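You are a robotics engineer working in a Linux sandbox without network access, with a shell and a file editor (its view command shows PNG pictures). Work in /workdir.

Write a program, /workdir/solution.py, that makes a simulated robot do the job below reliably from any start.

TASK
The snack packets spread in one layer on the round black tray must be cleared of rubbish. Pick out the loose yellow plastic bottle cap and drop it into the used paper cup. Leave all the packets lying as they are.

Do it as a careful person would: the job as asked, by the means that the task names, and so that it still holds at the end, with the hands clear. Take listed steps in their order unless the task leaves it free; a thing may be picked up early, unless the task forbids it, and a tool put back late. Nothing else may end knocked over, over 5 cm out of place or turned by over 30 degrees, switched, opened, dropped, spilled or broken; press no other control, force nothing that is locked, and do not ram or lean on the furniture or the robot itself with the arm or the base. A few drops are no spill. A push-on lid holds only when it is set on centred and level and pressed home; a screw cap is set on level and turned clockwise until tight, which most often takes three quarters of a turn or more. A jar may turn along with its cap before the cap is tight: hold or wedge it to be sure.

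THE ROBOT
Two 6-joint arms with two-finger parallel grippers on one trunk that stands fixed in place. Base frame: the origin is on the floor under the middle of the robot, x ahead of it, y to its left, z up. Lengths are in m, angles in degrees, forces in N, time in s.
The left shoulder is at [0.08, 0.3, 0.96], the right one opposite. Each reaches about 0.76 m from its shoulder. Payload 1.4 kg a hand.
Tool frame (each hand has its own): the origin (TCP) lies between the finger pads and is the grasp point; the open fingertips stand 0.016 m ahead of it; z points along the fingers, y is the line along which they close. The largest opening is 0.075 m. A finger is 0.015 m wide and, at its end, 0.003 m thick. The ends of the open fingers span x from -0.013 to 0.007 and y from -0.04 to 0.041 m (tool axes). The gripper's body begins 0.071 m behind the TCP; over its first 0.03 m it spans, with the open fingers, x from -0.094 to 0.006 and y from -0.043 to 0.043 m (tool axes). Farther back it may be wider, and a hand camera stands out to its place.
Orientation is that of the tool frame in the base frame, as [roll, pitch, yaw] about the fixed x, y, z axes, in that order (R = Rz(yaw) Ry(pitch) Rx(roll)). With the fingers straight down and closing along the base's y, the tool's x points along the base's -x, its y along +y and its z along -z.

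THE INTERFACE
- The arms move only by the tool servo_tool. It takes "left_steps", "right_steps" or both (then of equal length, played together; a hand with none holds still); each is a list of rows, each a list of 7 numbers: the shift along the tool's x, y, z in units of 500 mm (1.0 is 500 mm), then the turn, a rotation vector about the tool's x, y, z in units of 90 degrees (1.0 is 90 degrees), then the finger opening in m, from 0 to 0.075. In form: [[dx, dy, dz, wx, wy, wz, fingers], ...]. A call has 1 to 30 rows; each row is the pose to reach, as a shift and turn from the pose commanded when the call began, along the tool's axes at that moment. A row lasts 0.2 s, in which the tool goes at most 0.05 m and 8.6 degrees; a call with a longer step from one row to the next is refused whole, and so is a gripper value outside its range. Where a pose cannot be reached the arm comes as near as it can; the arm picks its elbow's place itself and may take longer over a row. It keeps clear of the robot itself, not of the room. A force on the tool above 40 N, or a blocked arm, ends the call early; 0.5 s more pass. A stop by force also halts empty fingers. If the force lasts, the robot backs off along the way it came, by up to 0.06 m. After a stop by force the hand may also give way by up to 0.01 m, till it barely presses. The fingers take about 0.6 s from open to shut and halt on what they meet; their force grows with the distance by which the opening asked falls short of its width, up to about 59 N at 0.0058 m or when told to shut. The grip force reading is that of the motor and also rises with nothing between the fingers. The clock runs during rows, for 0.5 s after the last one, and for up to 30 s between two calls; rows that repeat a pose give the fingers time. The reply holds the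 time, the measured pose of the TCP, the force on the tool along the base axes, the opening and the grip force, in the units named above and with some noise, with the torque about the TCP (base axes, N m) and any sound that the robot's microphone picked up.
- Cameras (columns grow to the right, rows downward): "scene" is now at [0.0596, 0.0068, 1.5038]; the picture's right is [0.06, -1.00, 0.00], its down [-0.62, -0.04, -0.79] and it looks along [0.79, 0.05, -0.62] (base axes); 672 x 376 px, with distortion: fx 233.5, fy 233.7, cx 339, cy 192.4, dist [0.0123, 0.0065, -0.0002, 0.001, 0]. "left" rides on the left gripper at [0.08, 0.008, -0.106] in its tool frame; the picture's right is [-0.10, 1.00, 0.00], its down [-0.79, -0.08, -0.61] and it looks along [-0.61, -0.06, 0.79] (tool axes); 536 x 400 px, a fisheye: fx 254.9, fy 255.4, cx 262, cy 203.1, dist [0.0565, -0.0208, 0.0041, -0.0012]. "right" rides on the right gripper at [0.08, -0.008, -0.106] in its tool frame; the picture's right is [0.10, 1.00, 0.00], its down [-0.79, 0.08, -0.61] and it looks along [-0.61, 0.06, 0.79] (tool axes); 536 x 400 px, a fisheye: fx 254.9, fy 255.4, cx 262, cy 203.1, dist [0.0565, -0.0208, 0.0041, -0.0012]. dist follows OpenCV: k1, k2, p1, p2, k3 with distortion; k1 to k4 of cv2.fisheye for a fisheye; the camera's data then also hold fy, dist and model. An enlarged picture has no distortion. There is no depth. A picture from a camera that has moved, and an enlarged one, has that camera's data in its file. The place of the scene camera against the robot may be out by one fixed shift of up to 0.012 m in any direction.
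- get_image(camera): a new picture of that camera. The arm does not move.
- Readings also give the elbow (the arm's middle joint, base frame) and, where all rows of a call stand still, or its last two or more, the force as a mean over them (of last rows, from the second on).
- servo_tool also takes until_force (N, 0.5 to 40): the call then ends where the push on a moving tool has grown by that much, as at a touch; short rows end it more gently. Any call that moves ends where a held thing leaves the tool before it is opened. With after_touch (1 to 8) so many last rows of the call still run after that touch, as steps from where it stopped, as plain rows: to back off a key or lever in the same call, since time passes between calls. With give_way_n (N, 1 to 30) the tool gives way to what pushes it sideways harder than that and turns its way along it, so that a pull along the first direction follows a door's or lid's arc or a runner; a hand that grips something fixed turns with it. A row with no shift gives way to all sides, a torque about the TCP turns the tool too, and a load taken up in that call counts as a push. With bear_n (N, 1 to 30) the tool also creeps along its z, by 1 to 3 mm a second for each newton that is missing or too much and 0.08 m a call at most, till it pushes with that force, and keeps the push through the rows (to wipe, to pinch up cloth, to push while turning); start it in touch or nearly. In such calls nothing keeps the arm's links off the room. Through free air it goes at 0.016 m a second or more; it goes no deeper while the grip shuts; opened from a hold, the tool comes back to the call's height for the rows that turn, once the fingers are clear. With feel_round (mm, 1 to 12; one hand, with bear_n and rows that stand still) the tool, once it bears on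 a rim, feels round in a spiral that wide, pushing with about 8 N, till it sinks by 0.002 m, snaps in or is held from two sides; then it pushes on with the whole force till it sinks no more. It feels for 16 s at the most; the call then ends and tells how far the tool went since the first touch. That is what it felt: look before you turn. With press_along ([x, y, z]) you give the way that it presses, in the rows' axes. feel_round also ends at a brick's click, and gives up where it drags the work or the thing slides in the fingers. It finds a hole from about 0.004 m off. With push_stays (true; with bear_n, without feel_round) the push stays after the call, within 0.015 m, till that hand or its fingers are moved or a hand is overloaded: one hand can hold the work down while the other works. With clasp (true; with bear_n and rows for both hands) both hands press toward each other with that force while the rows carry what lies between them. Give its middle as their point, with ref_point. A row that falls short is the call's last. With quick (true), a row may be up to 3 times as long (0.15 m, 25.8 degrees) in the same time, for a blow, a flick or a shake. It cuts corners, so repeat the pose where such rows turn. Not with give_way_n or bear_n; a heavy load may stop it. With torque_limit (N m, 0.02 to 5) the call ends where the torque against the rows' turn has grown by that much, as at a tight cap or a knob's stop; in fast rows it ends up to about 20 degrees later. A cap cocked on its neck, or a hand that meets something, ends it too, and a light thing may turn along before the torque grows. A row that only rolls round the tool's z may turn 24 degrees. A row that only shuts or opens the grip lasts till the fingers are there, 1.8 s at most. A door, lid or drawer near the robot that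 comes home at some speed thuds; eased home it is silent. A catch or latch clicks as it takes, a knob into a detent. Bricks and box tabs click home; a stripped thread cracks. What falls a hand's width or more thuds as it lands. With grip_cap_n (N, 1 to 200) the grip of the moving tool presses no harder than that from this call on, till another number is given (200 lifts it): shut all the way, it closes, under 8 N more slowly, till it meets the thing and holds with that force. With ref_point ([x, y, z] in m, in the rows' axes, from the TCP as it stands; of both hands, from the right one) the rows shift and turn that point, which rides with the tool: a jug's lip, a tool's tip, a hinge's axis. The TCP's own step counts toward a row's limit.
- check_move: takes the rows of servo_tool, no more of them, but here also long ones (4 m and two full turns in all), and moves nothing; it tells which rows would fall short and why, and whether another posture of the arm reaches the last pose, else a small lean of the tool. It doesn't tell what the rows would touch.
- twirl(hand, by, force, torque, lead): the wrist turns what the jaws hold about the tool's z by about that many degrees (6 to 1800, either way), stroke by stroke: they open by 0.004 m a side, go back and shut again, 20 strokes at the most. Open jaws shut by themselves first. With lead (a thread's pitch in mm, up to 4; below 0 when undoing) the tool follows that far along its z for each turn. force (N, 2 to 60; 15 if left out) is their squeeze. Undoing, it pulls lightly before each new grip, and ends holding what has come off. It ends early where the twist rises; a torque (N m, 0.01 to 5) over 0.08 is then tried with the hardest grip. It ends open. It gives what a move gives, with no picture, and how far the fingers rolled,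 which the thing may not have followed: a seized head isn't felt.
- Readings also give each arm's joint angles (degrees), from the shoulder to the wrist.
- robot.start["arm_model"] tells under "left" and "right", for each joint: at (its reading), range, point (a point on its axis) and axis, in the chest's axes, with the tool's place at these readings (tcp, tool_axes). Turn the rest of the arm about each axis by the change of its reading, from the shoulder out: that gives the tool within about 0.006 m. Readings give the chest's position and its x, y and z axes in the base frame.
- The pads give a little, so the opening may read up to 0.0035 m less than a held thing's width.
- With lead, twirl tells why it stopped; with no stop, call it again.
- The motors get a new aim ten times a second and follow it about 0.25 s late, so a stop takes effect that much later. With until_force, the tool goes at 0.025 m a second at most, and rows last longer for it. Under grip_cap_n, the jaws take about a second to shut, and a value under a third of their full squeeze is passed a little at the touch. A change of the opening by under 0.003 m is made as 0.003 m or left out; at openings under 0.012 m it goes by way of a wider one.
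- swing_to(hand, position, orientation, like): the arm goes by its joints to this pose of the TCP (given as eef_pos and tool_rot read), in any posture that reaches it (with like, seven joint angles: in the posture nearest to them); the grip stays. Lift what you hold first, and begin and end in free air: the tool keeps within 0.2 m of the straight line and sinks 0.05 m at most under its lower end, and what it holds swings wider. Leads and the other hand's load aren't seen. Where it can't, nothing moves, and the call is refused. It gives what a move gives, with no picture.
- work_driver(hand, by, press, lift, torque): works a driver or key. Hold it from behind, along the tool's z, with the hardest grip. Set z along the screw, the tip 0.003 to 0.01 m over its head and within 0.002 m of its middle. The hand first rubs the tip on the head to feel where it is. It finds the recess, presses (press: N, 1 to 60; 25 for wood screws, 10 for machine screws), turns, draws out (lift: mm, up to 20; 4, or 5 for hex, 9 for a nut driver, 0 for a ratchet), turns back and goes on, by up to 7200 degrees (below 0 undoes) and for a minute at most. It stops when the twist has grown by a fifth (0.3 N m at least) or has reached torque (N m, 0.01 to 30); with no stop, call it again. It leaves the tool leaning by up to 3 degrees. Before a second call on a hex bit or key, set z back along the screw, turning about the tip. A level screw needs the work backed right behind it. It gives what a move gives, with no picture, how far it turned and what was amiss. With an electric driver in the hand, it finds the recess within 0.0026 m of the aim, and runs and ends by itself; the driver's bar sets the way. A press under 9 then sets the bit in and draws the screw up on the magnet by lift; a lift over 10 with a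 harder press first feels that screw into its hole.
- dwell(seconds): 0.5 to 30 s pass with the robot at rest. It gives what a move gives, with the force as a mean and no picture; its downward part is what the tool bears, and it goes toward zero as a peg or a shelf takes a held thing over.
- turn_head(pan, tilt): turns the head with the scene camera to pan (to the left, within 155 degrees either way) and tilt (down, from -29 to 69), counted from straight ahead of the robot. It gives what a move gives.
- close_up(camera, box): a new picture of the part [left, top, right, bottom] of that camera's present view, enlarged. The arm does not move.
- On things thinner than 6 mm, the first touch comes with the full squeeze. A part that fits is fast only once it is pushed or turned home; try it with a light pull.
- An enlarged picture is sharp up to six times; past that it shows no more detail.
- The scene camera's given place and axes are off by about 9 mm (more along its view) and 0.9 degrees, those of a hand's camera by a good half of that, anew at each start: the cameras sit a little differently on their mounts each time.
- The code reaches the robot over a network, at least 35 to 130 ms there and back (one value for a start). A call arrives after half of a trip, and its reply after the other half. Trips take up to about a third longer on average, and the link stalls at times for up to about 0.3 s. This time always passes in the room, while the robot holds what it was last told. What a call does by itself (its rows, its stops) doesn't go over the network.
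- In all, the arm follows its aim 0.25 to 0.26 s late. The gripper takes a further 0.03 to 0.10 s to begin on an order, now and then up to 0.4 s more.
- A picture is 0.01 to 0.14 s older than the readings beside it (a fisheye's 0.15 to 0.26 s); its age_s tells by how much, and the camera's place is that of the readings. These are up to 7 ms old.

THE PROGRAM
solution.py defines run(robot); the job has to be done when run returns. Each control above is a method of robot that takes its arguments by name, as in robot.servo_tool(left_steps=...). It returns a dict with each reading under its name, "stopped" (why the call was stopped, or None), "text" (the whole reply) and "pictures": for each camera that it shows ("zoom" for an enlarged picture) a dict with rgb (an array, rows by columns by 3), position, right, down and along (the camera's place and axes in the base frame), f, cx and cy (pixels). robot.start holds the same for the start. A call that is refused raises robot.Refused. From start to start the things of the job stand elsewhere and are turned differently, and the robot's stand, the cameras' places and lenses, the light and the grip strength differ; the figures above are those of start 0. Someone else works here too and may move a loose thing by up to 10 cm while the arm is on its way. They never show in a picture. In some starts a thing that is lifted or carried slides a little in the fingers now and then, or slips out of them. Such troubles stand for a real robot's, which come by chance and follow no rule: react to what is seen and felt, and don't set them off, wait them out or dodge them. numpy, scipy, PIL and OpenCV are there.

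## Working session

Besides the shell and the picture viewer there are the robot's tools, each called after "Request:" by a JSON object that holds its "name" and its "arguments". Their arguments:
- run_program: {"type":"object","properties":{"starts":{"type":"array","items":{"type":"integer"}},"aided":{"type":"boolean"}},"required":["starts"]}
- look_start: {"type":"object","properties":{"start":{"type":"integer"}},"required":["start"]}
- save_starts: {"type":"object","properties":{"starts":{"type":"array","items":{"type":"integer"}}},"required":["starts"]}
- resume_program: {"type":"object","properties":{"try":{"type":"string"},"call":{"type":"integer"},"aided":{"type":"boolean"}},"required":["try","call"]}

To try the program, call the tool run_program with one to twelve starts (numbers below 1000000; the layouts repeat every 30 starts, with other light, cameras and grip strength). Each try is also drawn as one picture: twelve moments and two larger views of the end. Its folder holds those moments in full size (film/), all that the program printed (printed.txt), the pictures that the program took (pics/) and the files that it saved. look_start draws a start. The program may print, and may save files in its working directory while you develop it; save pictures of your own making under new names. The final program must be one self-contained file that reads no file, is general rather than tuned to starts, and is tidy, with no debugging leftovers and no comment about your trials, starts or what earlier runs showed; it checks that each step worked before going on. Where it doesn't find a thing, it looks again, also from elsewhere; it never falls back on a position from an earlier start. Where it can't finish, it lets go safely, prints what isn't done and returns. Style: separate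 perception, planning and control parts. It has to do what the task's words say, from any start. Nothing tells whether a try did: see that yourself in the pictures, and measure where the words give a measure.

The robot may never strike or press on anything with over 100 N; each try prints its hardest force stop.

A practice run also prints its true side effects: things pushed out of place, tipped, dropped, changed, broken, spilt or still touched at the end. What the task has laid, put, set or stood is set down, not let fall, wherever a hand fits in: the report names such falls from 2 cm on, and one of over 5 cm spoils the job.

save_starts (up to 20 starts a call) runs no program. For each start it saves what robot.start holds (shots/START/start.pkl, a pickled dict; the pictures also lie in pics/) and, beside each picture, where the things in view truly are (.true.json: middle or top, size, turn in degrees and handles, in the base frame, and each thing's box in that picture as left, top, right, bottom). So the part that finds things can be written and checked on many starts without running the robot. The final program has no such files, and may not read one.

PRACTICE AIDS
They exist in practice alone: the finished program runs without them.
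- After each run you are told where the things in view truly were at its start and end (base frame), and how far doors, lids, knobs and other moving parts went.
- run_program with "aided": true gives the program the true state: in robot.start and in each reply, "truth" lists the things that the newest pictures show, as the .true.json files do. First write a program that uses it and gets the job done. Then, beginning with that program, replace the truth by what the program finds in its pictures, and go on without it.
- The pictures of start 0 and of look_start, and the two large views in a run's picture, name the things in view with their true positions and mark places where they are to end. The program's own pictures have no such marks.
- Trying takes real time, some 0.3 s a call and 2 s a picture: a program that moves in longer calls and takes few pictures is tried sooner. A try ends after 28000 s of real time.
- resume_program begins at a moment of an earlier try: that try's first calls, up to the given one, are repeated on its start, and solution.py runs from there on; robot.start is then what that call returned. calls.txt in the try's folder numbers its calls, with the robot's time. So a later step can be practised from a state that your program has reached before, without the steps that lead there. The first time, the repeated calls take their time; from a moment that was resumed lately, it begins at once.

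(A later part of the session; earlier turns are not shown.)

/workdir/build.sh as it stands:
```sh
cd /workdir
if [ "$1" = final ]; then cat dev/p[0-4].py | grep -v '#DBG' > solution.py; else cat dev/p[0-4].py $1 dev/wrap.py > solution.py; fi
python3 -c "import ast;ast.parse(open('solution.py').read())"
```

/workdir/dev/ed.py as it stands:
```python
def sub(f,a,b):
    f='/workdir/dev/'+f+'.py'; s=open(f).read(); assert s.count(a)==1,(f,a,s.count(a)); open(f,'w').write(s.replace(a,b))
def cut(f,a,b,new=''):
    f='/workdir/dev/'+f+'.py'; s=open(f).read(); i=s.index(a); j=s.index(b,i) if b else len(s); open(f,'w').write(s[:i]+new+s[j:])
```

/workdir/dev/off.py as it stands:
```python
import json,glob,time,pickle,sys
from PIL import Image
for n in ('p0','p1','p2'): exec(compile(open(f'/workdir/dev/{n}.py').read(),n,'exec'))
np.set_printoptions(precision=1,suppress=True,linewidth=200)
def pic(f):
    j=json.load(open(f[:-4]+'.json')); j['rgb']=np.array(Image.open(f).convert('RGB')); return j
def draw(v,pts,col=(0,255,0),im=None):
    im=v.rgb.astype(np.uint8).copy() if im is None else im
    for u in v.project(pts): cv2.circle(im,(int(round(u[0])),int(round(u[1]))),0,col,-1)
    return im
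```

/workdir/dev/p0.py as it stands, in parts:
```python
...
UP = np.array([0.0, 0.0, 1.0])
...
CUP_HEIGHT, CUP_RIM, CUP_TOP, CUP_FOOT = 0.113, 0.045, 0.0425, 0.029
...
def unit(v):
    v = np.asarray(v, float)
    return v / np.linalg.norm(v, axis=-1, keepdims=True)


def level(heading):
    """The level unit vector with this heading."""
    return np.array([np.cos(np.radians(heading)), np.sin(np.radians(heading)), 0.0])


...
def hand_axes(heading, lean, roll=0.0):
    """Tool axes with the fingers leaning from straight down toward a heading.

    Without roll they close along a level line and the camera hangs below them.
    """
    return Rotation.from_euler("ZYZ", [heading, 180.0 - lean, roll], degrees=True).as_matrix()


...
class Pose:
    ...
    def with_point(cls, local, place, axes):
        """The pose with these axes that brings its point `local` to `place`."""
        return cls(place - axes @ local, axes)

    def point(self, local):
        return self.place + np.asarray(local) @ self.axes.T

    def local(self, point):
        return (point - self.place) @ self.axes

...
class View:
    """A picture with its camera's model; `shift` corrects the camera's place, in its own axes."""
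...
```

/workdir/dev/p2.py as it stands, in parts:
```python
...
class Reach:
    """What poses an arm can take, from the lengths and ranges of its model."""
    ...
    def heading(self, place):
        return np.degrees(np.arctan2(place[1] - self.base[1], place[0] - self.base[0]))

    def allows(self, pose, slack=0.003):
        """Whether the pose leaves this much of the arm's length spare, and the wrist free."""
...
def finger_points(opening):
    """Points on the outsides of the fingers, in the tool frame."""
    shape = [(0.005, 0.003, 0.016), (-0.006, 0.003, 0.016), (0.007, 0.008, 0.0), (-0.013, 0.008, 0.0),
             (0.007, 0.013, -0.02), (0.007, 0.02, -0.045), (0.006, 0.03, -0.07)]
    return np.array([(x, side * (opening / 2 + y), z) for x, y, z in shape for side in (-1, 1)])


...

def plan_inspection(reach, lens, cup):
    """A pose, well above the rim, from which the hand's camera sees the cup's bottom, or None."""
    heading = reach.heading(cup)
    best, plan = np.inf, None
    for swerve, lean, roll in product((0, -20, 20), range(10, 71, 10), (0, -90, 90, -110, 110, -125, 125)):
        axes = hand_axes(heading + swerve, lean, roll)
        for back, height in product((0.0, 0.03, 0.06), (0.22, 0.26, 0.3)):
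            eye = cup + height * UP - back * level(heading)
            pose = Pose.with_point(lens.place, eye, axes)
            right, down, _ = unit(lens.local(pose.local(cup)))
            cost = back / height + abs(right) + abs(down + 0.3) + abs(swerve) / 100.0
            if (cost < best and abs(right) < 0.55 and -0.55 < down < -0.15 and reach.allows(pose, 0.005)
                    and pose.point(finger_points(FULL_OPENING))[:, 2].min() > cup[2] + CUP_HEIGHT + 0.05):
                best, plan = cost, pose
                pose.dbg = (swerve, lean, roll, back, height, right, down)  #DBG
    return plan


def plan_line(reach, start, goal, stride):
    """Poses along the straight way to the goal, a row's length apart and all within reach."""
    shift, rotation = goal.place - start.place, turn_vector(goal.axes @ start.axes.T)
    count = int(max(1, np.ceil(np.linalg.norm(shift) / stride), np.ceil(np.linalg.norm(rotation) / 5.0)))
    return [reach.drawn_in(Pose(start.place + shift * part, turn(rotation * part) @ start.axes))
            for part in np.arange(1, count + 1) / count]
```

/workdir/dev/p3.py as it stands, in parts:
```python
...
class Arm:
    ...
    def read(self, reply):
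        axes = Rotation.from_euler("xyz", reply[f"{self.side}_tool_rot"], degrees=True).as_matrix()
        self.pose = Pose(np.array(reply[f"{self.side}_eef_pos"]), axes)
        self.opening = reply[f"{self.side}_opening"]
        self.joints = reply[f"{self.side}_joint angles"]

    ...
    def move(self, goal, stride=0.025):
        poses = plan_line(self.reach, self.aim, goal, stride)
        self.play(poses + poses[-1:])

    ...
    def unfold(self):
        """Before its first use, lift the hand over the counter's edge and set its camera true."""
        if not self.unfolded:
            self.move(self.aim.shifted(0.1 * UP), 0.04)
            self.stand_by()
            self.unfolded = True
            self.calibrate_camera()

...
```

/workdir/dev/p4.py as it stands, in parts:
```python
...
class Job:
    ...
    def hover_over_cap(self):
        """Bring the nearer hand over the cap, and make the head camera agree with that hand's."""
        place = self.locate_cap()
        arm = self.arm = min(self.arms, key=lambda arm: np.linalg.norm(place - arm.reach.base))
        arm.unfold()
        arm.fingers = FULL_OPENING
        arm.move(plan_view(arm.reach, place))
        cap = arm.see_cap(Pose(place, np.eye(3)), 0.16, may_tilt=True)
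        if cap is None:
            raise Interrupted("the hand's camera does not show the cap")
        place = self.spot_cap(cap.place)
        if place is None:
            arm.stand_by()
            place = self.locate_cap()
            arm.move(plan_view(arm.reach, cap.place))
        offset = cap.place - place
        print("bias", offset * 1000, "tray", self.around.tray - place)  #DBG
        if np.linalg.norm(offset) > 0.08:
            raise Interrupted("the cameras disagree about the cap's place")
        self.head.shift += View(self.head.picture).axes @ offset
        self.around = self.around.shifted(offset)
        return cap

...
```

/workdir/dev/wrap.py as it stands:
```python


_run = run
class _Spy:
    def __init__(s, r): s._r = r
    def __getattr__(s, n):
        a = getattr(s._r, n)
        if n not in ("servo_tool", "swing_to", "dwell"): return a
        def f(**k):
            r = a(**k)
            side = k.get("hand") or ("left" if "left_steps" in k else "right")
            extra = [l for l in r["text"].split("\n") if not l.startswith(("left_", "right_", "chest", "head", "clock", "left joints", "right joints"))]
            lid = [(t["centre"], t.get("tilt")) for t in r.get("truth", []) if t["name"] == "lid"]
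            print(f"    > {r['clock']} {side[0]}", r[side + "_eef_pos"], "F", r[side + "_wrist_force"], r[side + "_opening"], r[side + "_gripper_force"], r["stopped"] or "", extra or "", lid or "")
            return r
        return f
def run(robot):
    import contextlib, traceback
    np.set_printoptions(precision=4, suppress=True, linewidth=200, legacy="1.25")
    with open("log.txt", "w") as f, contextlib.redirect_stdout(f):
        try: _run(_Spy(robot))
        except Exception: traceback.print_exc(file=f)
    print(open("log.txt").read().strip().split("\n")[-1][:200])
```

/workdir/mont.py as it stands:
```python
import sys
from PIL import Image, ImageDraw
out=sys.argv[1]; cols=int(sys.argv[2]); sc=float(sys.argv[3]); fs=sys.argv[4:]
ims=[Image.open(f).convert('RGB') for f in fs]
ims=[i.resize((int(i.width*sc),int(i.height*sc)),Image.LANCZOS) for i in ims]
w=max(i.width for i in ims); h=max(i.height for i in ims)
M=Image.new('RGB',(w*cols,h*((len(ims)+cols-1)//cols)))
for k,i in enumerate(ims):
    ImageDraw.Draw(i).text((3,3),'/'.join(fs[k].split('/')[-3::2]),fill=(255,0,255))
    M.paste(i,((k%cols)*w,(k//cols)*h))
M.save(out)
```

View /workdir/start0/pics/000_scene.png

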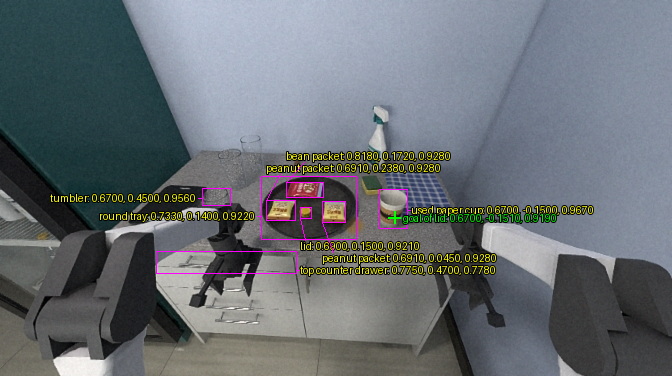

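```bash
cd /workdir && ls runs/007_start4 runs/007_start4/* | head -80; cat runs/007_start4/log.txt | cut -c1-220; python3 -c "
import pickle
s=pickle.load(open('shots/0/start.pkl','rb'))
print(s.keys()); print(s['arm_model']['left'])"; cat shots/0/pics/000_scene.true.json | head -c 3000
```

```text
runs/007_start4/calls.txt
runs/007_start4/film.png
runs/007_start4/log.txt
runs/007_start4/printed.txt
runs/007_start4/solution.py

runs/007_start4:
calls.txt
film
film.png
log.txt
pics
printed.txt
solution.py

runs/007_start4/film:
00_0s.png
01_1s.png
02_7s.png
03_7s.png
04_12s.png
05_19s.png
06_24s.png
07_31s.png
08_36s.png
09_36s.png
10_42s.png
11_46s.png

runs/007_start4/pics:
000_left.json
000_left.png
000_right.json
000_right.png
000_scene.json
000_scene.png
002_scene.json
002_scene.png
003_zoom.json
003_zoom.png
004_zoom.json
004_zoom.png
010_left.json
010_left.png
013_zoom.json
013_zoom.png
015_zoom.json
015_zoom.png
017_left.json
017_left.png
018_zoom.json
018_zoom.png
021_left.json
021_left.png
022_zoom.json
022_zoom.png
025_left.json
025_left.png
026_zoom.json
026_zoom.png
030_left.json
030_left.png
031_zoom.json
031_zoom.png
033_left.json
033_left.png
034_zoom.json
034_zoom.png
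037_left.json
037_left.png
038_zoom.json
038_zoom.png
039_zoom.json
039_zoom.png
041_left.json
041_left.png
044_left.json
044_left.png
046_left.json
046_left.png
scene [0.7425 0.1343 0.9399] [0.6923 0.1426 0.9439] [ 0.664  -0.1538  0.9399] 3
    > 3.6 l [0.3966, 0.2989, 0.9812] F [0.0, 0.5, -2.0] 0.075 0.1   [([0.69, 0.15, 0.921], 0)]
    > 6.8 l [0.4399, 0.3004, 1.1296] F [3.0, -0.5, 2.2] 0.075 0.1   [([0.69, 0.15, 0.921], 0)]
    > 7.5 l [0.4399, 0.3004, 1.1296] F [2.7, 0.5, 2.6] 0.075 0.1   [([0.69, 0.15, 0.921], 0)]
    > 8.5 l [0.4399, 0.3004, 1.1296] F [2.7, 0.7, 3.0] 0.075 0.0   [([0.69, 0.15, 0.921], 0)]
    > 12.5 l [0.4405, 0.3002, 1.13] F [1.3, 0.3, 0.7] 0.03 0.1   [([0.69, 0.15, 0.921], 0)]
    > 14.1 l [0.4405, 0.3001, 1.13] F [1.3, -0.1, 0.8] 0.075 0.0   [([0.69, 0.15, 0.921], 0)]
shift [ 1.2 -2.7  7.2] [ 0.2 -0.9  0.1  0.6 -0.4 -1.7  0.   2. ]
    > 16.7 l [0.598, 0.1695, 1.0685] F [-8.0, 2.0, -4.0] 0.075 0.1   [([0.69, 0.15, 0.921], 0)]
cap [0.6943 0.1482 0.9202] [ 1.4 -0.2 -0. ] [-88.7  22.8 133.1]
tray [0.7425 0.1403 0.9162] bias [  0.       6.     -23.7323]
  lean 46.5 room 4.7
    > 19.0 l [0.6565, 0.1546, 0.996] F [-13.7, 4.8, -5.1] 0.075 0.0   [([0.69, 0.15, 0.921], 0)]
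cap [0.6919 0.1476 0.92  ] [ 0.9  0.  -0. ] [-26.7   9.3  61.6]
  lean 46.0 room 6.8
    > 20.8 l [0.6709, 0.1502, 0.9619] F [-3.7, 0.1, 0.3] 0.075 0.1   [([0.69, 0.15, 0.921], 0)]
    > 22.3 l [0.6714, 0.149, 0.9621] F [-1.5, 0.2, 0.6] 0.0662 0.0   [([0.69, 0.15, 0.921], 0)]
cap [0.6919 0.148  0.9197] [ 0.8 -0.2 -0. ] [-11.9   2.6  28. ]
  lean 46.0 room 6.8
    > 24.3 l [0.6835, 0.1464, 0.9373] F [-7.8, 2.2, -0.2] 0.0662 0.0   [([0.69, 0.15, 0.921], 0)]
    > 26.5 l [0.6865, 0.1463, 0.9353] F [-5.9, 2.3, -1.6] 0.0498 0.0   [([0.69, 0.15, 0.921], 0)]
cap [0.6919 0.1484 0.9198] [ 0.8 -0.3  0. ] [ 3.3 -0.9  1.2]
    > 28.9 l [0.6853, 0.1468, 0.9363] F [-0.3, 0.0, 1.1] 0.0399 9.8   [([0.689, 0.149, 0.923], 0)]
cap [0.6897 0.1471 0.9209] [ 0.8  0.1 -0. ] [4.2 1.  1.1]
    > 31.4 l [0.6525, 0.1559, 0.9913] F [-3.2, 0.8, -2.6] 0.0399 9.7   [([0.656, 0.158, 0.978], 2)]
cap [0.6571 0.1562 0.9758] [ 1.2  1.  -0. ] [3.7 1.  1.1]
held [ 2.7208 -0.5914  8.8838]
cup [ 0.664  -0.1482  0.9162]
    > 35.0 l [0.608, -0.1033, 1.0814] F [-5.0, 4.3, -1.3] 0.0399 10.0   [([0.616, -0.106, 1.068], 39)]
cup [ 0.666  -0.1495  0.9209] 0.9411659991099244
    > 36.4 l [0.6592, -0.1414, 1.086] F [-9.2, 7.0, -2.6] 0.0399 10.4   [([0.669, -0.144, 1.072], 41)]
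cup [ 0.6682 -0.152   0.921 ] 0.9796088223054514
    > 37.4 l [0.6614, -0.1431, 1.0672] F [-4.2, 3.0, -0.9] 0.0399 10.6   [([0.671, -0.146, 1.053], 40)]
cup [ 0.6673 -0.152   0.9202] 0.9622697563874034
    > 39.9 l [0.6624, -0.142, 1.068] F [3.3, -2.3, 0.9] 0.06 0.1  ['heard: thud'] [([0.679, -0.153, 0.923], 1)]
    > 41.6 l [0.6015, -0.0994, 1.0901] F [4.9, -3.8, 1.1] 0.06 0.2   [([0.679, -0.153, 0.923], 1)]
    > 45.0 l [0.4428, 0.3001, 1.1223] F [0.1, -0.7, -3.9] 0.06 0.1   [([0.679, -0.153, 0.923], 1)]
    > 45.7 l [0.4417, 0.2999, 1.1244] F [0.4, -0.6, -2.8] 0.06 0.1   [([0.679, -0.153, 0.923], 1)]
dict_keys(['stopped', 'text', 'clock', 'left_eef_pos', 'left_tool_rot', 'left_wrist_force', 'left_ft_torque', 'left_opening', 'left_gripper_force', 'left_joint angles', 'left_elbow', 'right_eef_pos', 'right_tool_rot', 'right_wrist_force', 'right_ft_torque', 'right_opening', 'right_gripper_force', 'right_joint angles', 'right_elbow', 'chest position', 'chest axes', 'head pan, tilt', 'pictures', 'arm_model'])
{'at': [-0.2, 26.74, 0.0, 93.32, 59.94, 89.74, -0.32], 'range': [[-148.0, 173.0], [-88.0, 118.0], [0.0, 0.0], [2.0, 175.0], [-88.0, 88.0], [2.0, 178.0], [-118.0, 118.0]], 'point': [[0.06, 0.3, -0.0409], [0.08, 0.3, 0.0], [0.08, 0.3, 0.0], [0.1988, 0.3005, 0.2358], [0.4409, 0.3013, 0.165], [0.4804, 0.3015, 0.091], [0.4409, 0.3012, 0.0557]], 'axis': [[0.0, 0.0, -1.0], [-0.0035, 1.0, 0.0], [0.0, 0.0, 0.0], [-0.0035, 1.0, 0.0], [-0.0035, 1.0, 0.0], [1.0, 0.0035, 0.0001], [-0.0001, 0.0045, 1.0]], 'slides': [False, False, False, False, False, False, False], 'tcp': [0.3969, 0.3007, -0.0753], 'tool_axes': [[-1.0, 0.002, -0.0001], [0.002, 1.0, -0.0045], [0.0001, -0.0045, -1.0]]}
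{"time_s": 0.0, "things": [{"name": "lid", "centre": [0.69, 0.15, 0.921], "size": [0.041, 0.041, 0.015], "yaw": 0.0, "tilt": 0, "foot_top_z": [0.914, 0.929], "box": [300, 207, 311, 218]}, {"name": "used paper cup", "centre": [0.67, -0.15, 0.967], "size": [0.09, 0.088, 0.112], "yaw": 0.0, "tilt": 1, "foot_top_z": [0.909, 1.024], "box": [379, 189, 407, 228]}, {"name": "peanut packet", "centre": [0.691, 0.238, 0.928], "size": [0.08, 0.029, 0.108], "yaw": 90.0, "tilt": 90, "foot_top_z": [0.914, 0.943], "box": [266, 200, 295, 220]}, {"name": "peanut packet", "centre": [0.691, 0.045, 0.928], "size": [0.08, 0.029, 0.108], "yaw": 90.0, "tilt": 90, "foot_top_z": [0.914, 0.943], "box": [322, 201, 345, 222]}, {"name": "bean packet", "centre": [0.818, 0.172, 0.928], "size": [0.1, 0.029, 0.135], "yaw": 1.0, "tilt": 90, "foot_top_z": [0.914, 0.943], "box": [286, 182, 323, 197]}, {"name": "tumbler", "centre": [0.67, 0.45, 0.956], "size": [0.08, 0.078, 0.092], "yaw": 0.0, "tilt": 0, "foot_top_z": [0.91, 1.002], "box": [202, 188, 230, 205]}, {"name": "kitchen scale tare button", "centre": [0.614, 0.595, 0.929], "handles": [[0.614, 0.595, 0.931]], "moves": "slides", "axis": [0.0, 0.0, -1.0], "now": -0.0, "shut_open": [0.0, 0.002]}, {"name": "round tray", "centre": [0.733, 0.14, 0.922], "size": [0.35, 0.35, 0.024], "yaw": 0.0, "tilt": 0, "foot_top_z": [0.91, 0.934], "box": [261, 176, 356, 239]}, {"name": "top counter drawer", "centre": [0.775, 0.47, 0.778], "handles": [[0.53, 0.47, 0.796]], "moves": "slides", "axis": [-1.0, 0.0, 0.0], "now": 0.0, "shut_open": [0.0, 0.475], "box": [156, 251, 296, 273]}]}
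```

```bash
cd /workdir && cat > dev/t3.py <<'E'
exec(open('/workdir/dev/off.py').read())
np.set_printoptions(precision=3)
s=pickle.load(open('shots/0/start.pkl','rb'))
for side in ('left','right'):
    R=Reach(s,side)
    ax=Rotation.from_euler("xyz", s[f"{side}_tool_rot"], degrees=True).as_matrix(); P=Pose(np.array(s[f'{side}_eef_pos']),ax)
    v=View(s['pictures'][side]); lens=Pose(P.local(v.place),P.axes.T@v.axes.T)
    for cup in ([0.67,-0.15,0.91],[0.75,-0.15,0.91],[0.62,-0.15,0.91]):
        cup=np.array(cup); h=R.heading(cup); out=[]
        for sw,lean,roll in product(range(-80,81,20),range(10,111,10),range(-180,180,15)):
            axes=hand_axes(h+sw,lean,roll)
            for back,height in product((0,.03,.06,.09,.12),(0.2,.24,.28,.32)):
                if back/(height-.02)>0.45: continue
                eye=cup+height*UP-back*level(h)
                pose=Pose.with_point(lens.place,eye,axes)
                r,d,a=unit(lens.local(pose.local(cup)))
                if a>0 and abs(r)<0.7 and -0.6<d<0.6 and R.allows(pose,0.005):
                    z=pose.point(finger_points(0.075))[:,2].min()-cup[2]-CUP_HEIGHT
                    if z>0.03: out.append((round(back/(height-.02),2),sw,lean,roll,back,height,round(r,2),round(d,2),round(z,3)))
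        out.sort(); print(side,cup,len(out))
        for o in out[:14]: print('  ',*o)
E
time python3 dev/t3.py
```

```text
left [ 0.67 -0.15  0.91] 0
left [ 0.75 -0.15  0.91] 0
left [ 0.62 -0.15  0.91] 0
right [ 0.67 -0.15  0.91] 98
   0.12 0 60 -120 0.03 0.28 0.66 0.01 0.031
   0.12 20 50 -105 0.03 0.28 0.67 -0.27 0.034
   0.2 0 60 -120 0.06 0.32 0.62 -0.05 0.071
   0.2 0 60 120 0.06 0.32 -0.69 -0.15 0.085
   0.2 0 70 -120 0.06 0.32 0.7 0.08 0.082
   0.2 20 50 -105 0.06 0.32 0.62 -0.34 0.074
   0.23 -20 50 105 0.06 0.28 -0.63 -0.45 0.048
   0.23 -20 70 -120 0.06 0.28 0.65 0.12 0.042
   0.23 0 50 120 0.06 0.28 -0.56 -0.28 0.034
   0.23 0 60 -120 0.06 0.28 0.6 -0.07 0.031
   0.23 0 60 -105 0.06 0.28 0.69 -0.2 0.045
   0.23 0 60 120 0.06 0.28 -0.68 -0.17 0.045
   0.23 0 70 -120 0.06 0.28 0.69 0.06 0.042
   0.23 20 50 -105 0.06 0.28 0.61 -0.36 0.034
right [ 0.75 -0.15  0.91] 5
   0.35 20 60 -105 0.09 0.28 0.67 -0.33 0.045
   0.4 0 60 -120 0.12 0.32 0.52 -0.18 0.071
   0.4 0 70 120 0.12 0.32 -0.69 -0.15 0.097
   0.4 20 60 -105 0.12 0.32 0.65 -0.37 0.085
   0.4 40 60 -90 0.12 0.32 0.7 -0.56 0.103
right [ 0.62 -0.15  0.91] 265
   0.1 -20 50 -135 0.03 0.32 0.42 0.01 0.055
   0.1 0 50 -120 0.03 0.32 0.57 -0.11 0.062
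   0.1 0 60 -120 0.03 0.32 0.66 0.02 0.071
   0.1 20 50 -105 0.03 0.32 0.67 -0.26 0.074
   0.12 -80 80 165 0.03 0.28 -0.44 0.58 0.051
   0.12 -40 50 90 0.03 0.28 -0.7 -0.54 0.064
   0.12 -40 70 -135 0.03 0.28 0.52 0.33 0.032
   0.12 -20 40 105 0.03 0.28 -0.56 -0.46 0.039
   0.12 -20 50 105 0.03 0.28 -0.69 -0.38 0.048
   0.12 -20 60 -120 0.03 0.28 0.64 0.04 0.031
   0.12 0 50 -105 0.03 0.28 0.65 -0.25 0.034
   0.12 0 50 120 0.03 0.28 -0.63 -0.22 0.034
   0.12 0 60 -120 0.03 0.28 0.66 0.01 0.031
   0.12 20 50 -105 0.03 0.28 0.67 -0.27 0.034
real	0m4.983s
user	0m5.134s
sys	0m0.052s
```

```bash
cd /workdir && python3 mont.py pics/m.png 3 0.9 runs/007_start4/pics/{017_left,030_left,037_left,041_left,044_left,046_left}.png
```

```text
(no output)
```

View /workdir/pics/m.png

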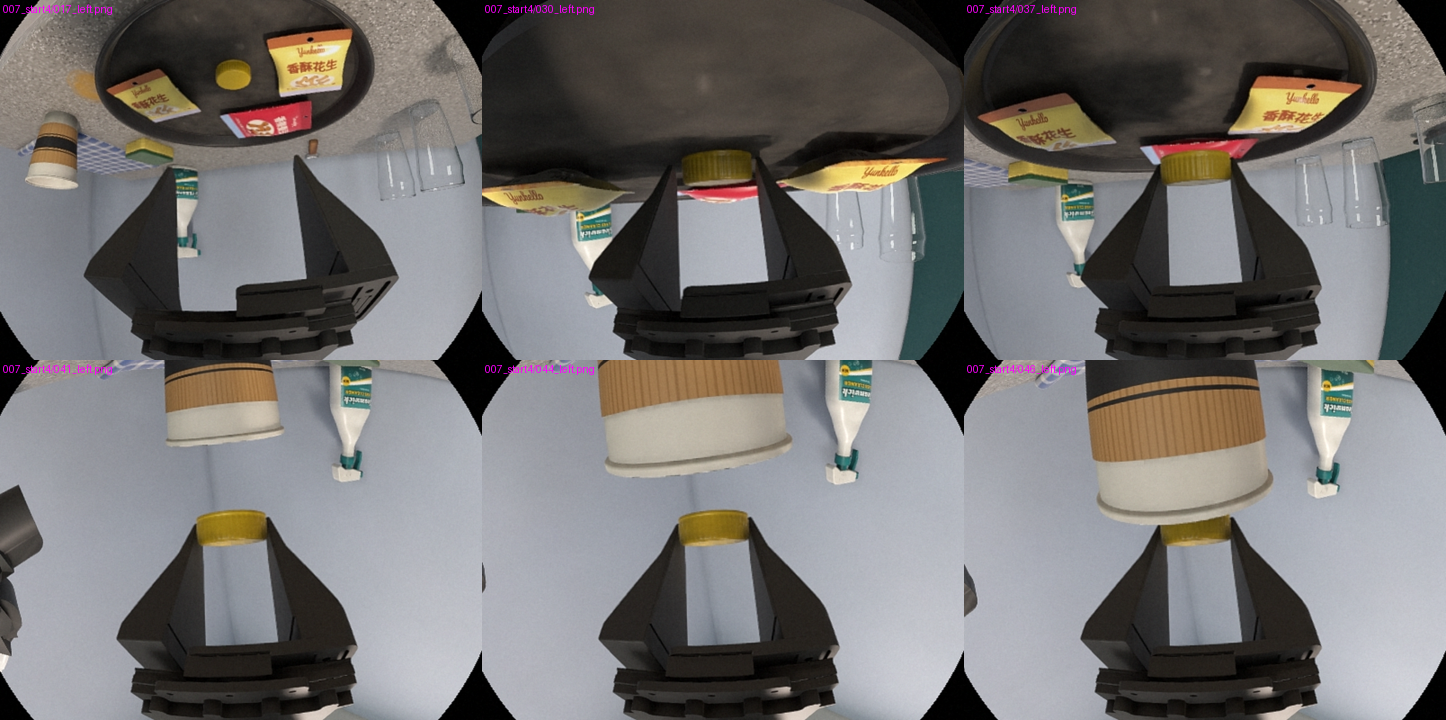

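```bash
cd /workdir && python3 - <<'E'
exec(open('dev/ed.py').read())
cut('p2','def plan_inspection','def plan_line','''def plan_inspection(reach, lens, cup):
    """A pose, well above the rim, from which a shut hand's camera sees the cup's bottom, or None."""
    heading = reach.heading(cup)
    best, plan = np.inf, None
    for swerve, lean, roll in product((0, -20, 20), range(10, 71, 10), (0, -90, 90, -105, 105, -115, 115)):
        axes = hand_axes(heading + swerve, lean, roll)
        for slant, height in product((0.0, 0.1, 0.2, 0.3, 0.4), (0.28, 0.32, 0.36)):
            pose = Pose.with_point(lens.place, cup + height * (UP - slant * level(heading)), axes)
            right, down, _ = unit(lens.local(pose.local(cup)))
            in_sight = abs(right) < 0.72 and -0.55 < down < (0.1 if abs(right) > 0.45 else -0.15)
            cost = 3.0 * slant + np.hypot(right, down) + abs(swerve) / 100.0 + abs(roll) / 1000.0
            if (cost < best and in_sight and reach.allows(pose, 0.005)
                    and pose.point(finger_points(0.0))[:, 2].min() > cup[2] + CUP_HEIGHT + 0.07):
                best, plan = cost, pose
                pose.dbg = (swerve, lean, roll, slant, height, right, down)  #DBG
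    return plan


''')
sub('p4','''                arm.unfold()
                arm.move(pose, 0.035)
''','''                arm.unfold()
                arm.fingers = 0.015
                arm.move(pose, 0.035)
''')
E
cat > dev/t3.py <<'E'
exec(open('/workdir/dev/off.py').read())
np.set_printoptions(precision=3)
s=pickle.load(open('shots/0/start.pkl','rb'))
for side in ('left','right'):
    R=Reach(s,side)
    ax=Rotation.from_euler("xyz", s[f"{side}_tool_rot"], degrees=True).as_matrix(); P=Pose(np.array(s[f'{side}_eef_pos']),ax)
    v=View(s['pictures'][side]); lens=Pose(P.local(v.place),P.axes.T@v.axes.T)
    for cup in ([0.67,-0.15,0.91],[0.75,-0.15,0.91],[0.62,-0.15,0.91],[0.62,-0.2,0.91],[0.67,-0.25,0.91],[0.6,-0.07,0.91]):
        p=plan_inspection(R,lens,np.array(cup)); print(side,cup,p and (p.dbg,p.place))
E
time python3 dev/t3.py; sh build.sh
```

```text
left [0.67, -0.15, 0.91] None
left [0.75, -0.15, 0.91] None
left [0.62, -0.15, 0.91] ((0, 70, 115, 0.4, 0.28, np.float64(-0.6432090082305992), np.float64(-0.10800742838307031)), array([ 0.557, -0.188,  1.115]))
left [0.62, -0.2, 0.91] None
left [0.67, -0.25, 0.91] None
left [0.6, -0.07, 0.91] ((0, 60, 115, 0.3, 0.32, np.float64(-0.5919991883685889), np.float64(-0.169552085254753)), array([ 0.541, -0.113,  1.141]))
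right [0.67, -0.15, 0.91] ((0, 60, -115, 0.2, 0.32, np.float64(0.6464445458144877), np.float64(-0.10286140158066026)), array([ 0.661, -0.081,  1.14 ]))
right [0.75, -0.15, 0.91] ((0, 60, -115, 0.4, 0.32, np.float64(0.5321571523246533), np.float64(-0.2333543225388121)), array([ 0.68 , -0.095,  1.14 ]))
right [0.62, -0.15, 0.91] ((0, 50, -115, 0.1, 0.32, np.float64(0.6009330924548081), np.float64(-0.15827152128892485)), array([ 0.624, -0.078,  1.129]))
right [0.62, -0.2, 0.91] ((0, 50, -115, 0.1, 0.32, np.float64(0.6009330924548079), np.float64(-0.15827152128892488)), array([ 0.63 , -0.128,  1.129]))
right [0.67, -0.25, 0.91] ((0, 50, -115, 0.2, 0.32, np.float64(0.5379404336845642), np.float64(-0.2273823748602435)), array([ 0.655, -0.182,  1.129]))
right [0.6, -0.07, 0.91] ((0, 50, -115, 0.1, 0.32, np.float64(0.6009330924548081), np.float64(-0.1582715212889249)), array([0.594, 0.002, 1.129]))
real	0m0.896s
user	0m1.050s
sys	0m0.048s
```

Request:
{"name": "run_program", "arguments": {"starts": [1,2,3,6,7,12], "aided": true}}

```text
start 1: the program ran to its end; ended at 93 s after 100 calls; force stops 0; side effects: none; picture: runs/009_start1/film.png
truly, at the start (base frame, m): lid middle [0.69, 0.15, 0.921], turned 0.0 degrees; used paper cup middle [0.67, -0.15, 0.967], turned 0.0 degrees; peanut packet middle [0.691, 0.238, 0.928], turned 90.0 degrees; peanut packet middle [0.691, 0.045, 0.928], turned 90.0 degrees; bean packet middle [0.818, 0.172, 0.928], turned 1.0 degrees; tumbler middle [0.67, 0.45, 0.956], turned 0.0 degrees; kitchen scale tare button middle [0.614, 0.595, 0.929], slid to -0.0 (shut 0.0, open 0.002); round tray middle [0.733, 0.14, 0.922], turned 0.0 degrees; top counter drawer middle [0.775, 0.47, 0.778], slid to 0.0 (shut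 0.0, open 0.475)
truly, at the end (base frame, m): lid middle [0.678, -0.155, 0.923], turned -35.0 degrees; used paper cup middle [0.672, -0.151, 0.967], turned -1.0 degrees; peanut packet middle [0.691, 0.238, 0.928], turned 90.0 degrees; peanut packet middle [0.691, 0.045, 0.928], turned 90.0 degrees; bean packet middle [0.818, 0.172, 0.928], turned 1.0 degrees; tumbler middle [0.67, 0.45, 0.956], turned 0.0 degrees; kitchen scale tare button middle [0.614, 0.595, 0.929], slid to -0.0 (shut 0.0, open 0.002); round tray middle [0.733, 0.14, 0.922], turned 0.0 degrees
truly, parts that move: kitchen scale tare button slides from 0 (shut) to 2 (open) mm: -0 at the start, -0 to -0 on the way, -0 at the end; top counter drawer slides from 0 (shut) to 475 (open) mm: 0 at the start, 0 to 0 on the way, 0 at the end; second counter drawer slides from 0 (shut) to 475 (open) mm: 0 at the start, 0 to 0 on the way, 0 at the end; spray bottle trigger turns from 0 (shut) to 20 (open) degrees: -0 at the start, -0 to -0 on the way, -0 at the end
The cap is not in the cup: the cap is nowhere to be seen.

start 2: the program ran to its end; ended at 84 s after 83 calls; force stops 0; side effects: none; picture: runs/009_start2/film.png
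truly, at the start (base frame, m): lid middle [0.69, 0.15, 0.921], turned 0.0 degrees; used paper cup middle [0.67, -0.15, 0.967], turned 0.0 degrees; peanut packet middle [0.691, 0.238, 0.928], turned 90.0 degrees; peanut packet middle [0.691, 0.045, 0.928], turned 90.0 degrees; bean packet middle [0.818, 0.172, 0.928], turned 1.0 degrees; tumbler middle [0.67, 0.45, 0.956], turned 0.0 degrees; kitchen scale tare button middle [0.614, 0.595, 0.929], slid to -0.0 (shut 0.0, open 0.002); round tray middle [0.733, 0.14, 0.922], turned 0.0 degrees; top counter drawer middle [0.775, 0.47, 0.778], slid to 0.0 (shut 0.0, open 0.475)
truly, at the end (base frame, m): used paper cup middle [0.671, -0.151, 0.967], turned 1.0 degrees; peanut packet middle [0.691, 0.238, 0.928], turned 90.0 degrees; peanut packet middle [0.691, 0.045, 0.928], turned 90.0 degrees; bean packet middle [0.818, 0.172, 0.928], turned 1.0 degrees; tumbler middle [0.67, 0.45, 0.956], turned 0.0 degrees; round tray middle [0.733, 0.14, 0.922], turned 0.0 degrees
truly, parts that move: kitchen scale tare button slides from 0 (shut) to 2 (open) mm: -0 at the start, -0 to -0 on the way, -0 at the end; top counter drawer slides from 0 (shut) to 475 (open) mm: 0 at the start, 0 to 0 on the way, 0 at the end; second counter drawer slides from 0 (shut) to 475 (open) mm: 0 at the start, 0 to 0 on the way, 0 at the end; spray bottle trigger turns from 0 (shut) to 20 (open) degrees: -0 at the start, -0 to -0 on the way, -0 at the end
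The cap is not in the cup: row 9 steps farther than a row can; nothing moved.

start 3: the program ran to its end; ended at 140 s after 133 calls; force stops 0; side effects: none; picture: runs/009_start3/film.png
truly, at the start (base frame, m): lid middle [0.69, 0.15, 0.921], turned 0.0 degrees; used paper cup middle [0.67, -0.15, 0.967], turned 0.0 degrees; peanut packet middle [0.691, 0.238, 0.928], turned 90.0 degrees; peanut packet middle [0.691, 0.045, 0.928], turned 90.0 degrees; bean packet middle [0.818, 0.172, 0.928], turned 1.0 degrees; tumbler middle [0.67, 0.45, 0.956], turned 0.0 degrees; kitchen scale tare button middle [0.614, 0.595, 0.929], slid to -0.0 (shut 0.0, open 0.002); round tray middle [0.733, 0.14, 0.922], turned 0.0 degrees; top counter drawer middle [0.775, 0.47, 0.778], slid to 0.0 (shut 0.0, open 0.475)
truly, at the end (base frame, m): lid middle [0.677, -0.156, 0.923], turned -34.0 degrees; used paper cup middle [0.671, -0.151, 0.967], turned -1.0 degrees; peanut packet middle [0.691, 0.238, 0.928], turned 90.0 degrees; peanut packet middle [0.691, 0.045, 0.928], turned 90.0 degrees; bean packet middle [0.818, 0.172, 0.928], turned 1.0 degrees; tumbler middle [0.67, 0.45, 0.956], turned 0.0 degrees; round tray middle [0.733, 0.14, 0.922], turned 0.0 degrees
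truly, parts that move: kitchen scale tare button slides from 0 (shut) to 2 (open) mm: -0 at the start, -0 to -0 on the way, -0 at the end; top counter drawer slides from 0 (shut) to 475 (open) mm: 0 at the start, 0 to 0 on the way, 0 at the end; second counter drawer slides from 0 (shut) to 475 (open) mm: 0 at the start, 0 to 0 on the way, 0 at the end
The cap is not in the cup: too many attempts went wrong.

start 6: the program ran to its end; ended at 143 s after 143 calls; force stops 0; side effects: none; picture: runs/009_start6/film.png
truly, at the start (base frame, m): lid middle [0.64, 0.15, 0.921], turned 0.0 degrees; used paper cup middle [0.62, -0.15, 0.967], turned 0.0 degrees; peanut packet middle [0.641, 0.238, 0.928], turned 90.0 degrees; peanut packet middle [0.641, 0.045, 0.928], turned 90.0 degrees; bean packet middle [0.768, 0.172, 0.928], turned 1.0 degrees; tumbler middle [0.62, 0.45, 0.956], turned 0.0 degrees; round tray middle [0.683, 0.14, 0.922], turned 0.0 degrees; kitchen scale tare button middle [0.564, 0.595, 0.929], slid to -0.0 (shut 0.0, open 0.002); top counter drawer middle [0.725, 0.47, 0.778], slid to 0.0 (shut 0.0, open 0.475); tea towel middle [0.8, -0.287, 0.913], its own corners [[0.967, -0.401, 0.911], [0.965, -0.396, 0.913], [0.958, -0.397, 0.914], [0.954, -0.397, 0.916]], 26% lying open; kitchen scale middle [0.65, 0.65, 0.919], turned -90.0 degrees; counter cupboard door middle [0.527, -0.109, 0.51], turned to 0.0 degrees (shut 0.0, open 94.0); pint glass middle [0.8, 0.46, 0.985], turned 0.0 degrees; second counter drawer middle [0.725, 0.47, 0.635], slid to 0.0 (shut 0.0, open 0.475)
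truly, at the end (base frame, m): lid middle [0.628, -0.155, 0.923], turned -34.0 degrees; used paper cup middle [0.622, -0.151, 0.967], turned 0.0 degrees; peanut packet middle [0.642, 0.238, 0.928], turned 90.0 degrees; peanut packet middle [0.642, 0.045, 0.928], turned 90.0 degrees; bean packet middle [0.769, 0.172, 0.928], turned 1.0 degrees; tumbler middle [0.62, 0.45, 0.956], turned 0.0 degrees; round tray middle [0.684, 0.14, 0.922], turned 0.0 degrees; kitchen scale tare button middle [0.564, 0.595, 0.929], slid to -0.0 (shut 0.0, open 0.002); tea towel middle [0.8, -0.287, 0.913], its own corners [[0.967, -0.401, 0.911], [0.965, -0.396, 0.913], [0.958, -0.397, 0.914], [0.954, -0.397, 0.916]], 26% lying open; pint glass middle [0.8, 0.46, 0.985], turned 0.0 degrees
truly, parts that move: kitchen scale tare button slides from 0 (shut) to 2 (open) mm: -0 at the start, -0 to -0 on the way, -0 at the end; top counter drawer slides from 0 (shut) to 475 (open) mm: 0 at the start, 0 to 0 on the way, 0 at the end; counter cupboard door turns from 0 (shut) to 94 (open) degrees: 0 at the start, 0 to 0 on the way, 0 at the end; second counter drawer slides from 0 (shut) to 475 (open) mm: 0 at the start, 0 to 0 on the way, 0 at the end; spray bottle trigger turns from 0 (shut) to 20 (open) degrees: -0 at the start, -0 to -0 on the way, -0 at the end
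The cap is not in the cup: the cap is nowhere to be seen.

start 7: the program ran to its end; ended at 83 s after 81 calls; force stops 0; side effects: none; picture: runs/009_start7/film.png
truly, at the start (base frame, m): lid middle [0.69, 0.15, 0.921], turned 0.0 degrees; used paper cup middle [0.67, -0.15, 0.967], turned 0.0 degrees; peanut packet middle [0.691, 0.238, 0.928], turned 90.0 degrees; peanut packet middle [0.691, 0.045, 0.928], turned 90.0 degrees; bean packet middle [0.818, 0.172, 0.928], turned 1.0 degrees; tumbler middle [0.67, 0.45, 0.956], turned 0.0 degrees; round tray middle [0.733, 0.14, 0.922], turned 0.0 degrees; kitchen scale tare button middle [0.614, 0.595, 0.929], slid to -0.0 (shut 0.0, open 0.002); top counter drawer middle [0.775, 0.47, 0.778], slid to 0.0 (shut 0.0, open 0.475)
truly, at the end (base frame, m): lid middle [0.676, -0.157, 0.923], turned -38.0 degrees; used paper cup middle [0.671, -0.152, 0.967], turned -1.0 degrees; peanut packet middle [0.691, 0.238, 0.928], turned 90.0 degrees; peanut packet middle [0.691, 0.045, 0.928], turned 90.0 degrees; bean packet middle [0.818, 0.172, 0.928], turned 1.0 degrees; tumbler middle [0.67, 0.45, 0.956], turned 0.0 degrees; round tray middle [0.733, 0.14, 0.922], turned 0.0 degrees
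truly, parts that move: kitchen scale tare button slides from 0 (shut) to 2 (open) mm: -0 at the start, -0 to -0 on the way, -0 at the end; top counter drawer slides from 0 (shut) to 475 (open) mm: 0 at the start, 0 to 0 on the way, 0 at the end; second counter drawer slides from 0 (shut) to 475 (open) mm: 0 at the start, 0 to 0 on the way, 0 at the end
The cap is not in the cup: row 9 steps farther than a row can; nothing moved.

start 12: the program ran to its end; ended at 102 s after 110 calls; force stops 0; side effects: none; picture: runs/009_start12/film.png
truly, at the start (base frame, m): lid middle [0.64, 0.1, 0.921], turned 0.0 degrees; used paper cup middle [0.62, -0.2, 0.967], turned 0.0 degrees; peanut packet middle [0.641, 0.188, 0.928], turned 90.0 degrees; peanut packet middle [0.641, -0.005, 0.928], turned 90.0 degrees; bean packet middle [0.768, 0.122, 0.928], turned 1.0 degrees; tumbler middle [0.62, 0.4, 0.956], turned 0.0 degrees; kitchen scale tare button middle [0.564, 0.545, 0.929], slid to -0.0 (shut 0.0, open 0.002); round tray middle [0.683, 0.09, 0.922], turned 0.0 degrees; top counter drawer middle [0.725, 0.42, 0.778], slid to 0.0 (shut 0.0, open 0.475); kitchen scale middle [0.65, 0.6, 0.919], turned -90.0 degrees; tea towel middle [0.8, -0.337, 0.913], its own corners [[0.967, -0.451, 0.911], [0.965, -0.446, 0.913], [0.958, -0.447, 0.914], [0.954, -0.447, 0.916]], 26% lying open; counter cupboard door middle [0.527, -0.159, 0.51], turned to 0.0 degrees (shut 0.0, open 94.0); pint glass middle [0.8, 0.41, 0.985], turned 0.0 degrees; second counter drawer middle [0.725, 0.42, 0.635], slid to 0.0 (shut 0.0, open 0.475)
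truly, at the end (base frame, m): lid middle [0.625, -0.204, 0.923], turned -5.0 degrees; used paper cup middle [0.62, -0.201, 0.967], turned 0.0 degrees; peanut packet middle [0.642, 0.187, 0.928], turned 90.0 degrees; peanut packet middle [0.642, -0.006, 0.928], turned 90.0 degrees; bean packet middle [0.769, 0.121, 0.928], turned 1.0 degrees; tumbler middle [0.62, 0.4, 0.956], turned 0.0 degrees; kitchen scale tare button middle [0.564, 0.545, 0.929], slid to -0.0 (shut 0.0, open 0.002); round tray middle [0.684, 0.089, 0.922], turned 0.0 degrees; pint glass middle [0.8, 0.41, 0.985], turned 0.0 degrees; tea towel middle [0.8, -0.337, 0.913], its own corners [[0.967, -0.451, 0.911], [0.965, -0.446, 0.913], [0.958, -0.447, 0.914], [0.954, -0.447, 0.916]], 26% lying open; kitchen scale middle [0.65, 0.6, 0.919], turned -90.0 degrees
truly, parts that move: kitchen scale tare button slides from 0 (shut) to 2 (open) mm: -0 at the start, -0 to -0 on the way, -0 at the end; top counter drawer slides from 0 (shut) to 475 (open) mm: 0 at the start, 0 to 0 on the way, 0 at the end; counter cupboard door turns from 0 (shut) to 94 (open) degrees: 0 at the start, 0 to 0 on the way, 0 at the end; second counter drawer slides from 0 (shut) to 475 (open) mm: 0 at the start, 0 to 0 on the way, 0 at the end; spray bottle trigger turns from 0 (shut) to 20 (open) degrees: -0 at the start, -0 to -0 on the way, -0 at the end
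The cap is not in the cup: the cap is nowhere to be seen.
```

```bash
cd /workdir && cut -c1-200 runs/009_start1/log.txt; for s in 1 3 6 12; do ls runs/009_start$s/pics/*_right.png | tr '\n' ' '; done; python3 mont.py pics/m.png 3 0.9 $(for s in 1 3 6 12 2 7; do ls runs/009_start$s/pics/*_right.png | tail -1; done)
```

```text
scene [0.7475 0.1455 0.9304] [0.7013 0.1535 0.9344] [ 0.6719 -0.1433  0.9304] 3 (1.0, 0.6)
spot [0.7007 0.1533 0.9349] 0.9344329671615966 (0.99, 0.61)
    > 5.3 l [0.395, 0.3026, 0.9806] F [0.2, 0.4, -2.6] 0.075 0.0   [([0.69, 0.15, 0.921], 0)]
    > 8.7 l [0.4401, 0.2998, 1.1293] F [1.1, 1.0, 2.0] 0.075 0.1   [([0.69, 0.15, 0.921], 0)]
    > 9.4 l [0.4402, 0.3003, 1.1293] F [1.9, 0.0, 2.2] 0.075 0.0   [([0.69, 0.15, 0.921], 0)]
    > 10.4 l [0.4402, 0.3003, 1.1293] F [1.3, -0.3, 1.9] 0.075 0.0   [([0.69, 0.15, 0.921], 0)]
    > 14.5 l [0.4403, 0.3, 1.1293] F [2.0, 1.0, 2.2] 0.03 0.1   [([0.69, 0.15, 0.921], 0)]
    > 16.4 l [0.4403, 0.2999, 1.1293] F [1.5, 0.8, 2.3] 0.0744 0.2   [([0.69, 0.15, 0.921], 0)]
shift [0.4 1.3 9.2] [ 0.4 -1.1  0.2  0.8 -0.5 -1.6 -0.   1.9]
    > 19.2 l [0.6069, 0.1764, 1.0601] F [-8.6, 2.6, -4.0] 0.0744 0.0   [([0.69, 0.15, 0.921], 0)]
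cap [0.6894 0.1526 0.9083] [ 1.6  2.4 -0. ] [-80.9  26.  132.8] (0.96, 0.63)
spot [0.698  0.1527 0.9372] 0.9344329671615966 (1.0, 0.61)
bias [-11.838   -0.793  -26.0976] tray [ 0.0463 -0.0079 -0.004 ]
  grasp (0, 46.0, 0.0, 0.066, 6.4, 4.3)
    > 22.1 l [0.6503, 0.1609, 0.988] F [3.2, -0.9, 1.5] 0.0744 0.2   [([0.69, 0.15, 0.921], 0)]
    > 23.4 l [0.6522, 0.1604, 0.9855] F [-0.3, 0.3, 0.5] 0.0714 0.1   [([0.69, 0.15, 0.921], 0)]
cap [0.6908 0.1487 0.91  ] [ 1.6  2.2 -0. ] [-33.7  11.8  58.9] (1.0, 0.62)
  grasp (0, 46.5, 0.0, 0.066, 4.1, 7.6)
    > 25.4 l [0.6698, 0.1553, 0.9557] F [-8.4, 3.3, -1.8] 0.0714 0.1   [([0.69, 0.15, 0.921], 0)]
    > 26.9 l [0.6715, 0.1548, 0.9528] F [-0.6, 0.5, -0.2] 0.0657 0.1   [([0.69, 0.15, 0.921], 0)]
cap [0.6913 0.1462 0.9101] [ 1.6  2.2 -0. ] [-13.4   7.8  27. ] (1.0, 0.6)
  grasp (10, 47.2, 0.0, 0.066, 4.4, 9.4)
    > 29.4 l [0.6831, 0.1474, 0.9274] F [2.2, 0.0, 2.7] 0.0657 0.1   [([0.69, 0.15, 0.921], 0)]
    > 31.6 l [0.6844, 0.1472, 0.9272] F [-3.6, 1.0, 0.1] 0.0483 0.1   [([0.69, 0.15, 0.921], 0)]
cap [0.6924 0.1458 0.9114] [ 1.6  2.2 -0. ] [-0.1  1.2  1. ] (0.98, 0.54)
    > 34.0 l [0.6844, 0.1473, 0.9269] F [-0.2, 0.0, 0.5] 0.0399 14.6   [([0.69, 0.151, 0.922], 0)]
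    > 36.0 l [0.6489, 0.1569, 0.9872] F [7.8, -2.8, 1.7] 0.0399 15.4   [([0.654, 0.16, 0.981], 1)]
cap [0.656  0.1563 0.9705] [ 1.9  3.5 -0.1] [0.4 0.6 1.8] (0.88, 0.54)
head cup [ 0.6599 -0.1451  0.9043]
    > 40.6 l [0.5937, -0.0924, 1.075] F [-1.4, 1.3, 0.2] 0.0399 15.0   [([0.598, -0.095, 1.074], 36)]
cap [ 0.606  -0.1022  1.0669] [-12.9 -34.9 -31.1] [0.8 0.6 1.4] (0.69, 0.57)
cup [ 0.6736 -0.1538  0.9049] 0.97
miss [ 71.2485 -54.2653  -0.    ] 0.055030645374275364
    > 42.7 l [0.6651, -0.1455, 1.0667] F [6.5, -4.5, 1.7] 0.0399 14.8   [([0.67, -0.15, 1.073], 42)]
cup [ 0.6705 -0.1547  0.901 ] 0.98
miss [-3.3315 -1.9343 -0.    ] 0.05173762410094339
    > 43.8 l [0.6621, -0.1463, 1.0483] F [2.4, -1.2, 0.8] 0.0399 14.5   [([0.668, -0.148, 1.046], 38)]
cup [ 0.6717 -0.1569  0.9084] 0.93
miss [ 0.9588 -3.4107 -0.    ] 0.025271023770727527
    > 45.5 l [0.6621, -0.146, 1.0481] F [-3.8, 3.6, -0.2] 0.0597 0.0  ['heard: thud'] [([0.678, -0.155, 0.923], 1)]
    > 46.9 l [0.6484, -0.1361, 1.0751] F [5.1, -4.3, 1.1] 0.0597 0.1   [([0.678, -0.155, 0.923], 1)]
    > 50.6 l [0.4421, 0.3012, 1.1239] F [0.9, -0.7, -1.4] 0.0597 0.1   [([0.678, -0.155, 0.923], 1)]
    > 51.4 l [0.4418, 0.3009, 1.1243] F [0.2, -0.6, -2.7] 0.0597 0.0   [([0.678, -0.155, 0.923], 1)]
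head cup [ 0.6612 -0.1463  0.9043]
inspect (0, 50, -115, 0.2, 0.32, 0.5360754664233252, -0.22459694188575222) [ 0.6352 -0.0823  1.1232]
    > 54.2 r [0.394, -0.3004, 0.9789] F [1.1, -0.3, -2.6] 0.075 0.1   [([0.678, -0.155, 0.923], 1)]
    > 57.5 r [0.4413, -0.3003, 1.1303] F [2.2, -0.7, 2.8] 0.075 0.0   [([0.678, -0.155, 0.923], 1)]
    > 58.4 r [0.4409, -0.3002, 1.1289] F [2.1, -1.2, 2.6] 0.075 0.1   [([0.678, -0.155, 0.923], 1)]
    > 59.4 r [0.4409, -0.3002, 1.1289] F [2.6, 0.2, 2.8] 0.075 0.0   [([0.678, -0.155, 0.923], 1)]
    > 63.6 r [0.4404, -0.3002, 1.1287] F [2.0, 0.0, 2.0] 0.03 0.1   [([0.678, -0.155, 0.923], 1)]
    > 65.3 r [0.4404, -0.3001, 1.1287] F [2.2, 0.4, 2.1] 0.0747 0.1   [([0.678, -0.155, 0.923], 1)]
shift [-5.6 -2.5  2.9] [ 0.4  1.  -0.5 -0.4 -0.3  1.   0.3 -1.6]
    > 71.2 r [0.6335, -0.0846, 1.1271] F [-5.2, -2.8, -3.0] 0.0147 0.0   [([0.678, -0.155, 0.923], 1)]
    > 77.0 r [0.4422, -0.2986, 1.1311] F [1.8, 1.9, 0.8] 0.0147 0.1   [([0.678, -0.155, 0.923], 1)]
    > 77.8 r [0.4424, -0.3, 1.1309] F [0.2, 0.8, 0.2] 0.0147 0.1   [([0.678, -0.155, 0.923], 1)]
Trying again: the cap is not to be seen in the cup.
    > 79.3 l [0.4228, 0.3004, 1.1652] F [-0.5, 0.1, -3.3] 0.0597 0.1   [([0.678, -0.155, 0.923], 1)]
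    > 80.5 l [0.438, 0.3001, 1.1318] F [1.9, 0.4, 1.6] 0.0597 0.1   [([0.678, -0.155, 0.923], 1)]
    > 81.2 l [0.4381, 0.3005, 1.1318] F [-0.7, -0.4, 1.6] 0.0597 0.1   [([0.678, -0.155, 0.923], 1)]
The cap is not in the cup: the cap is nowhere to be seen.
runs/009_start1/pics/000_right.png runs/009_start1/pics/068_right.png runs/009_start1/pics/076_right.png runs/009_start3/pics/000_right.png runs/009_start3/pics/067_right.png runs/009_start3/pics/075_right.png runs/009_start3/pics/087_right.png runs/009_start3/pics/097_right.png runs/009_start3/pics/107_right.png runs/009_start3/pics/117_right.png runs/009_start3/pics/127_right.png runs/009_start3/pics/137_right.png runs/009_start3/pics/147_right.png runs/009_start6/pics/000_right.png runs/009_start6/pics/093_right.png runs/009_start6/pics/101_right.png runs/009_start6/pics/127_right.png runs/009_start12/pics/000_right.png runs/009_start12/pics/080_right.png runs/009_start12/pics/088_right.png 
```

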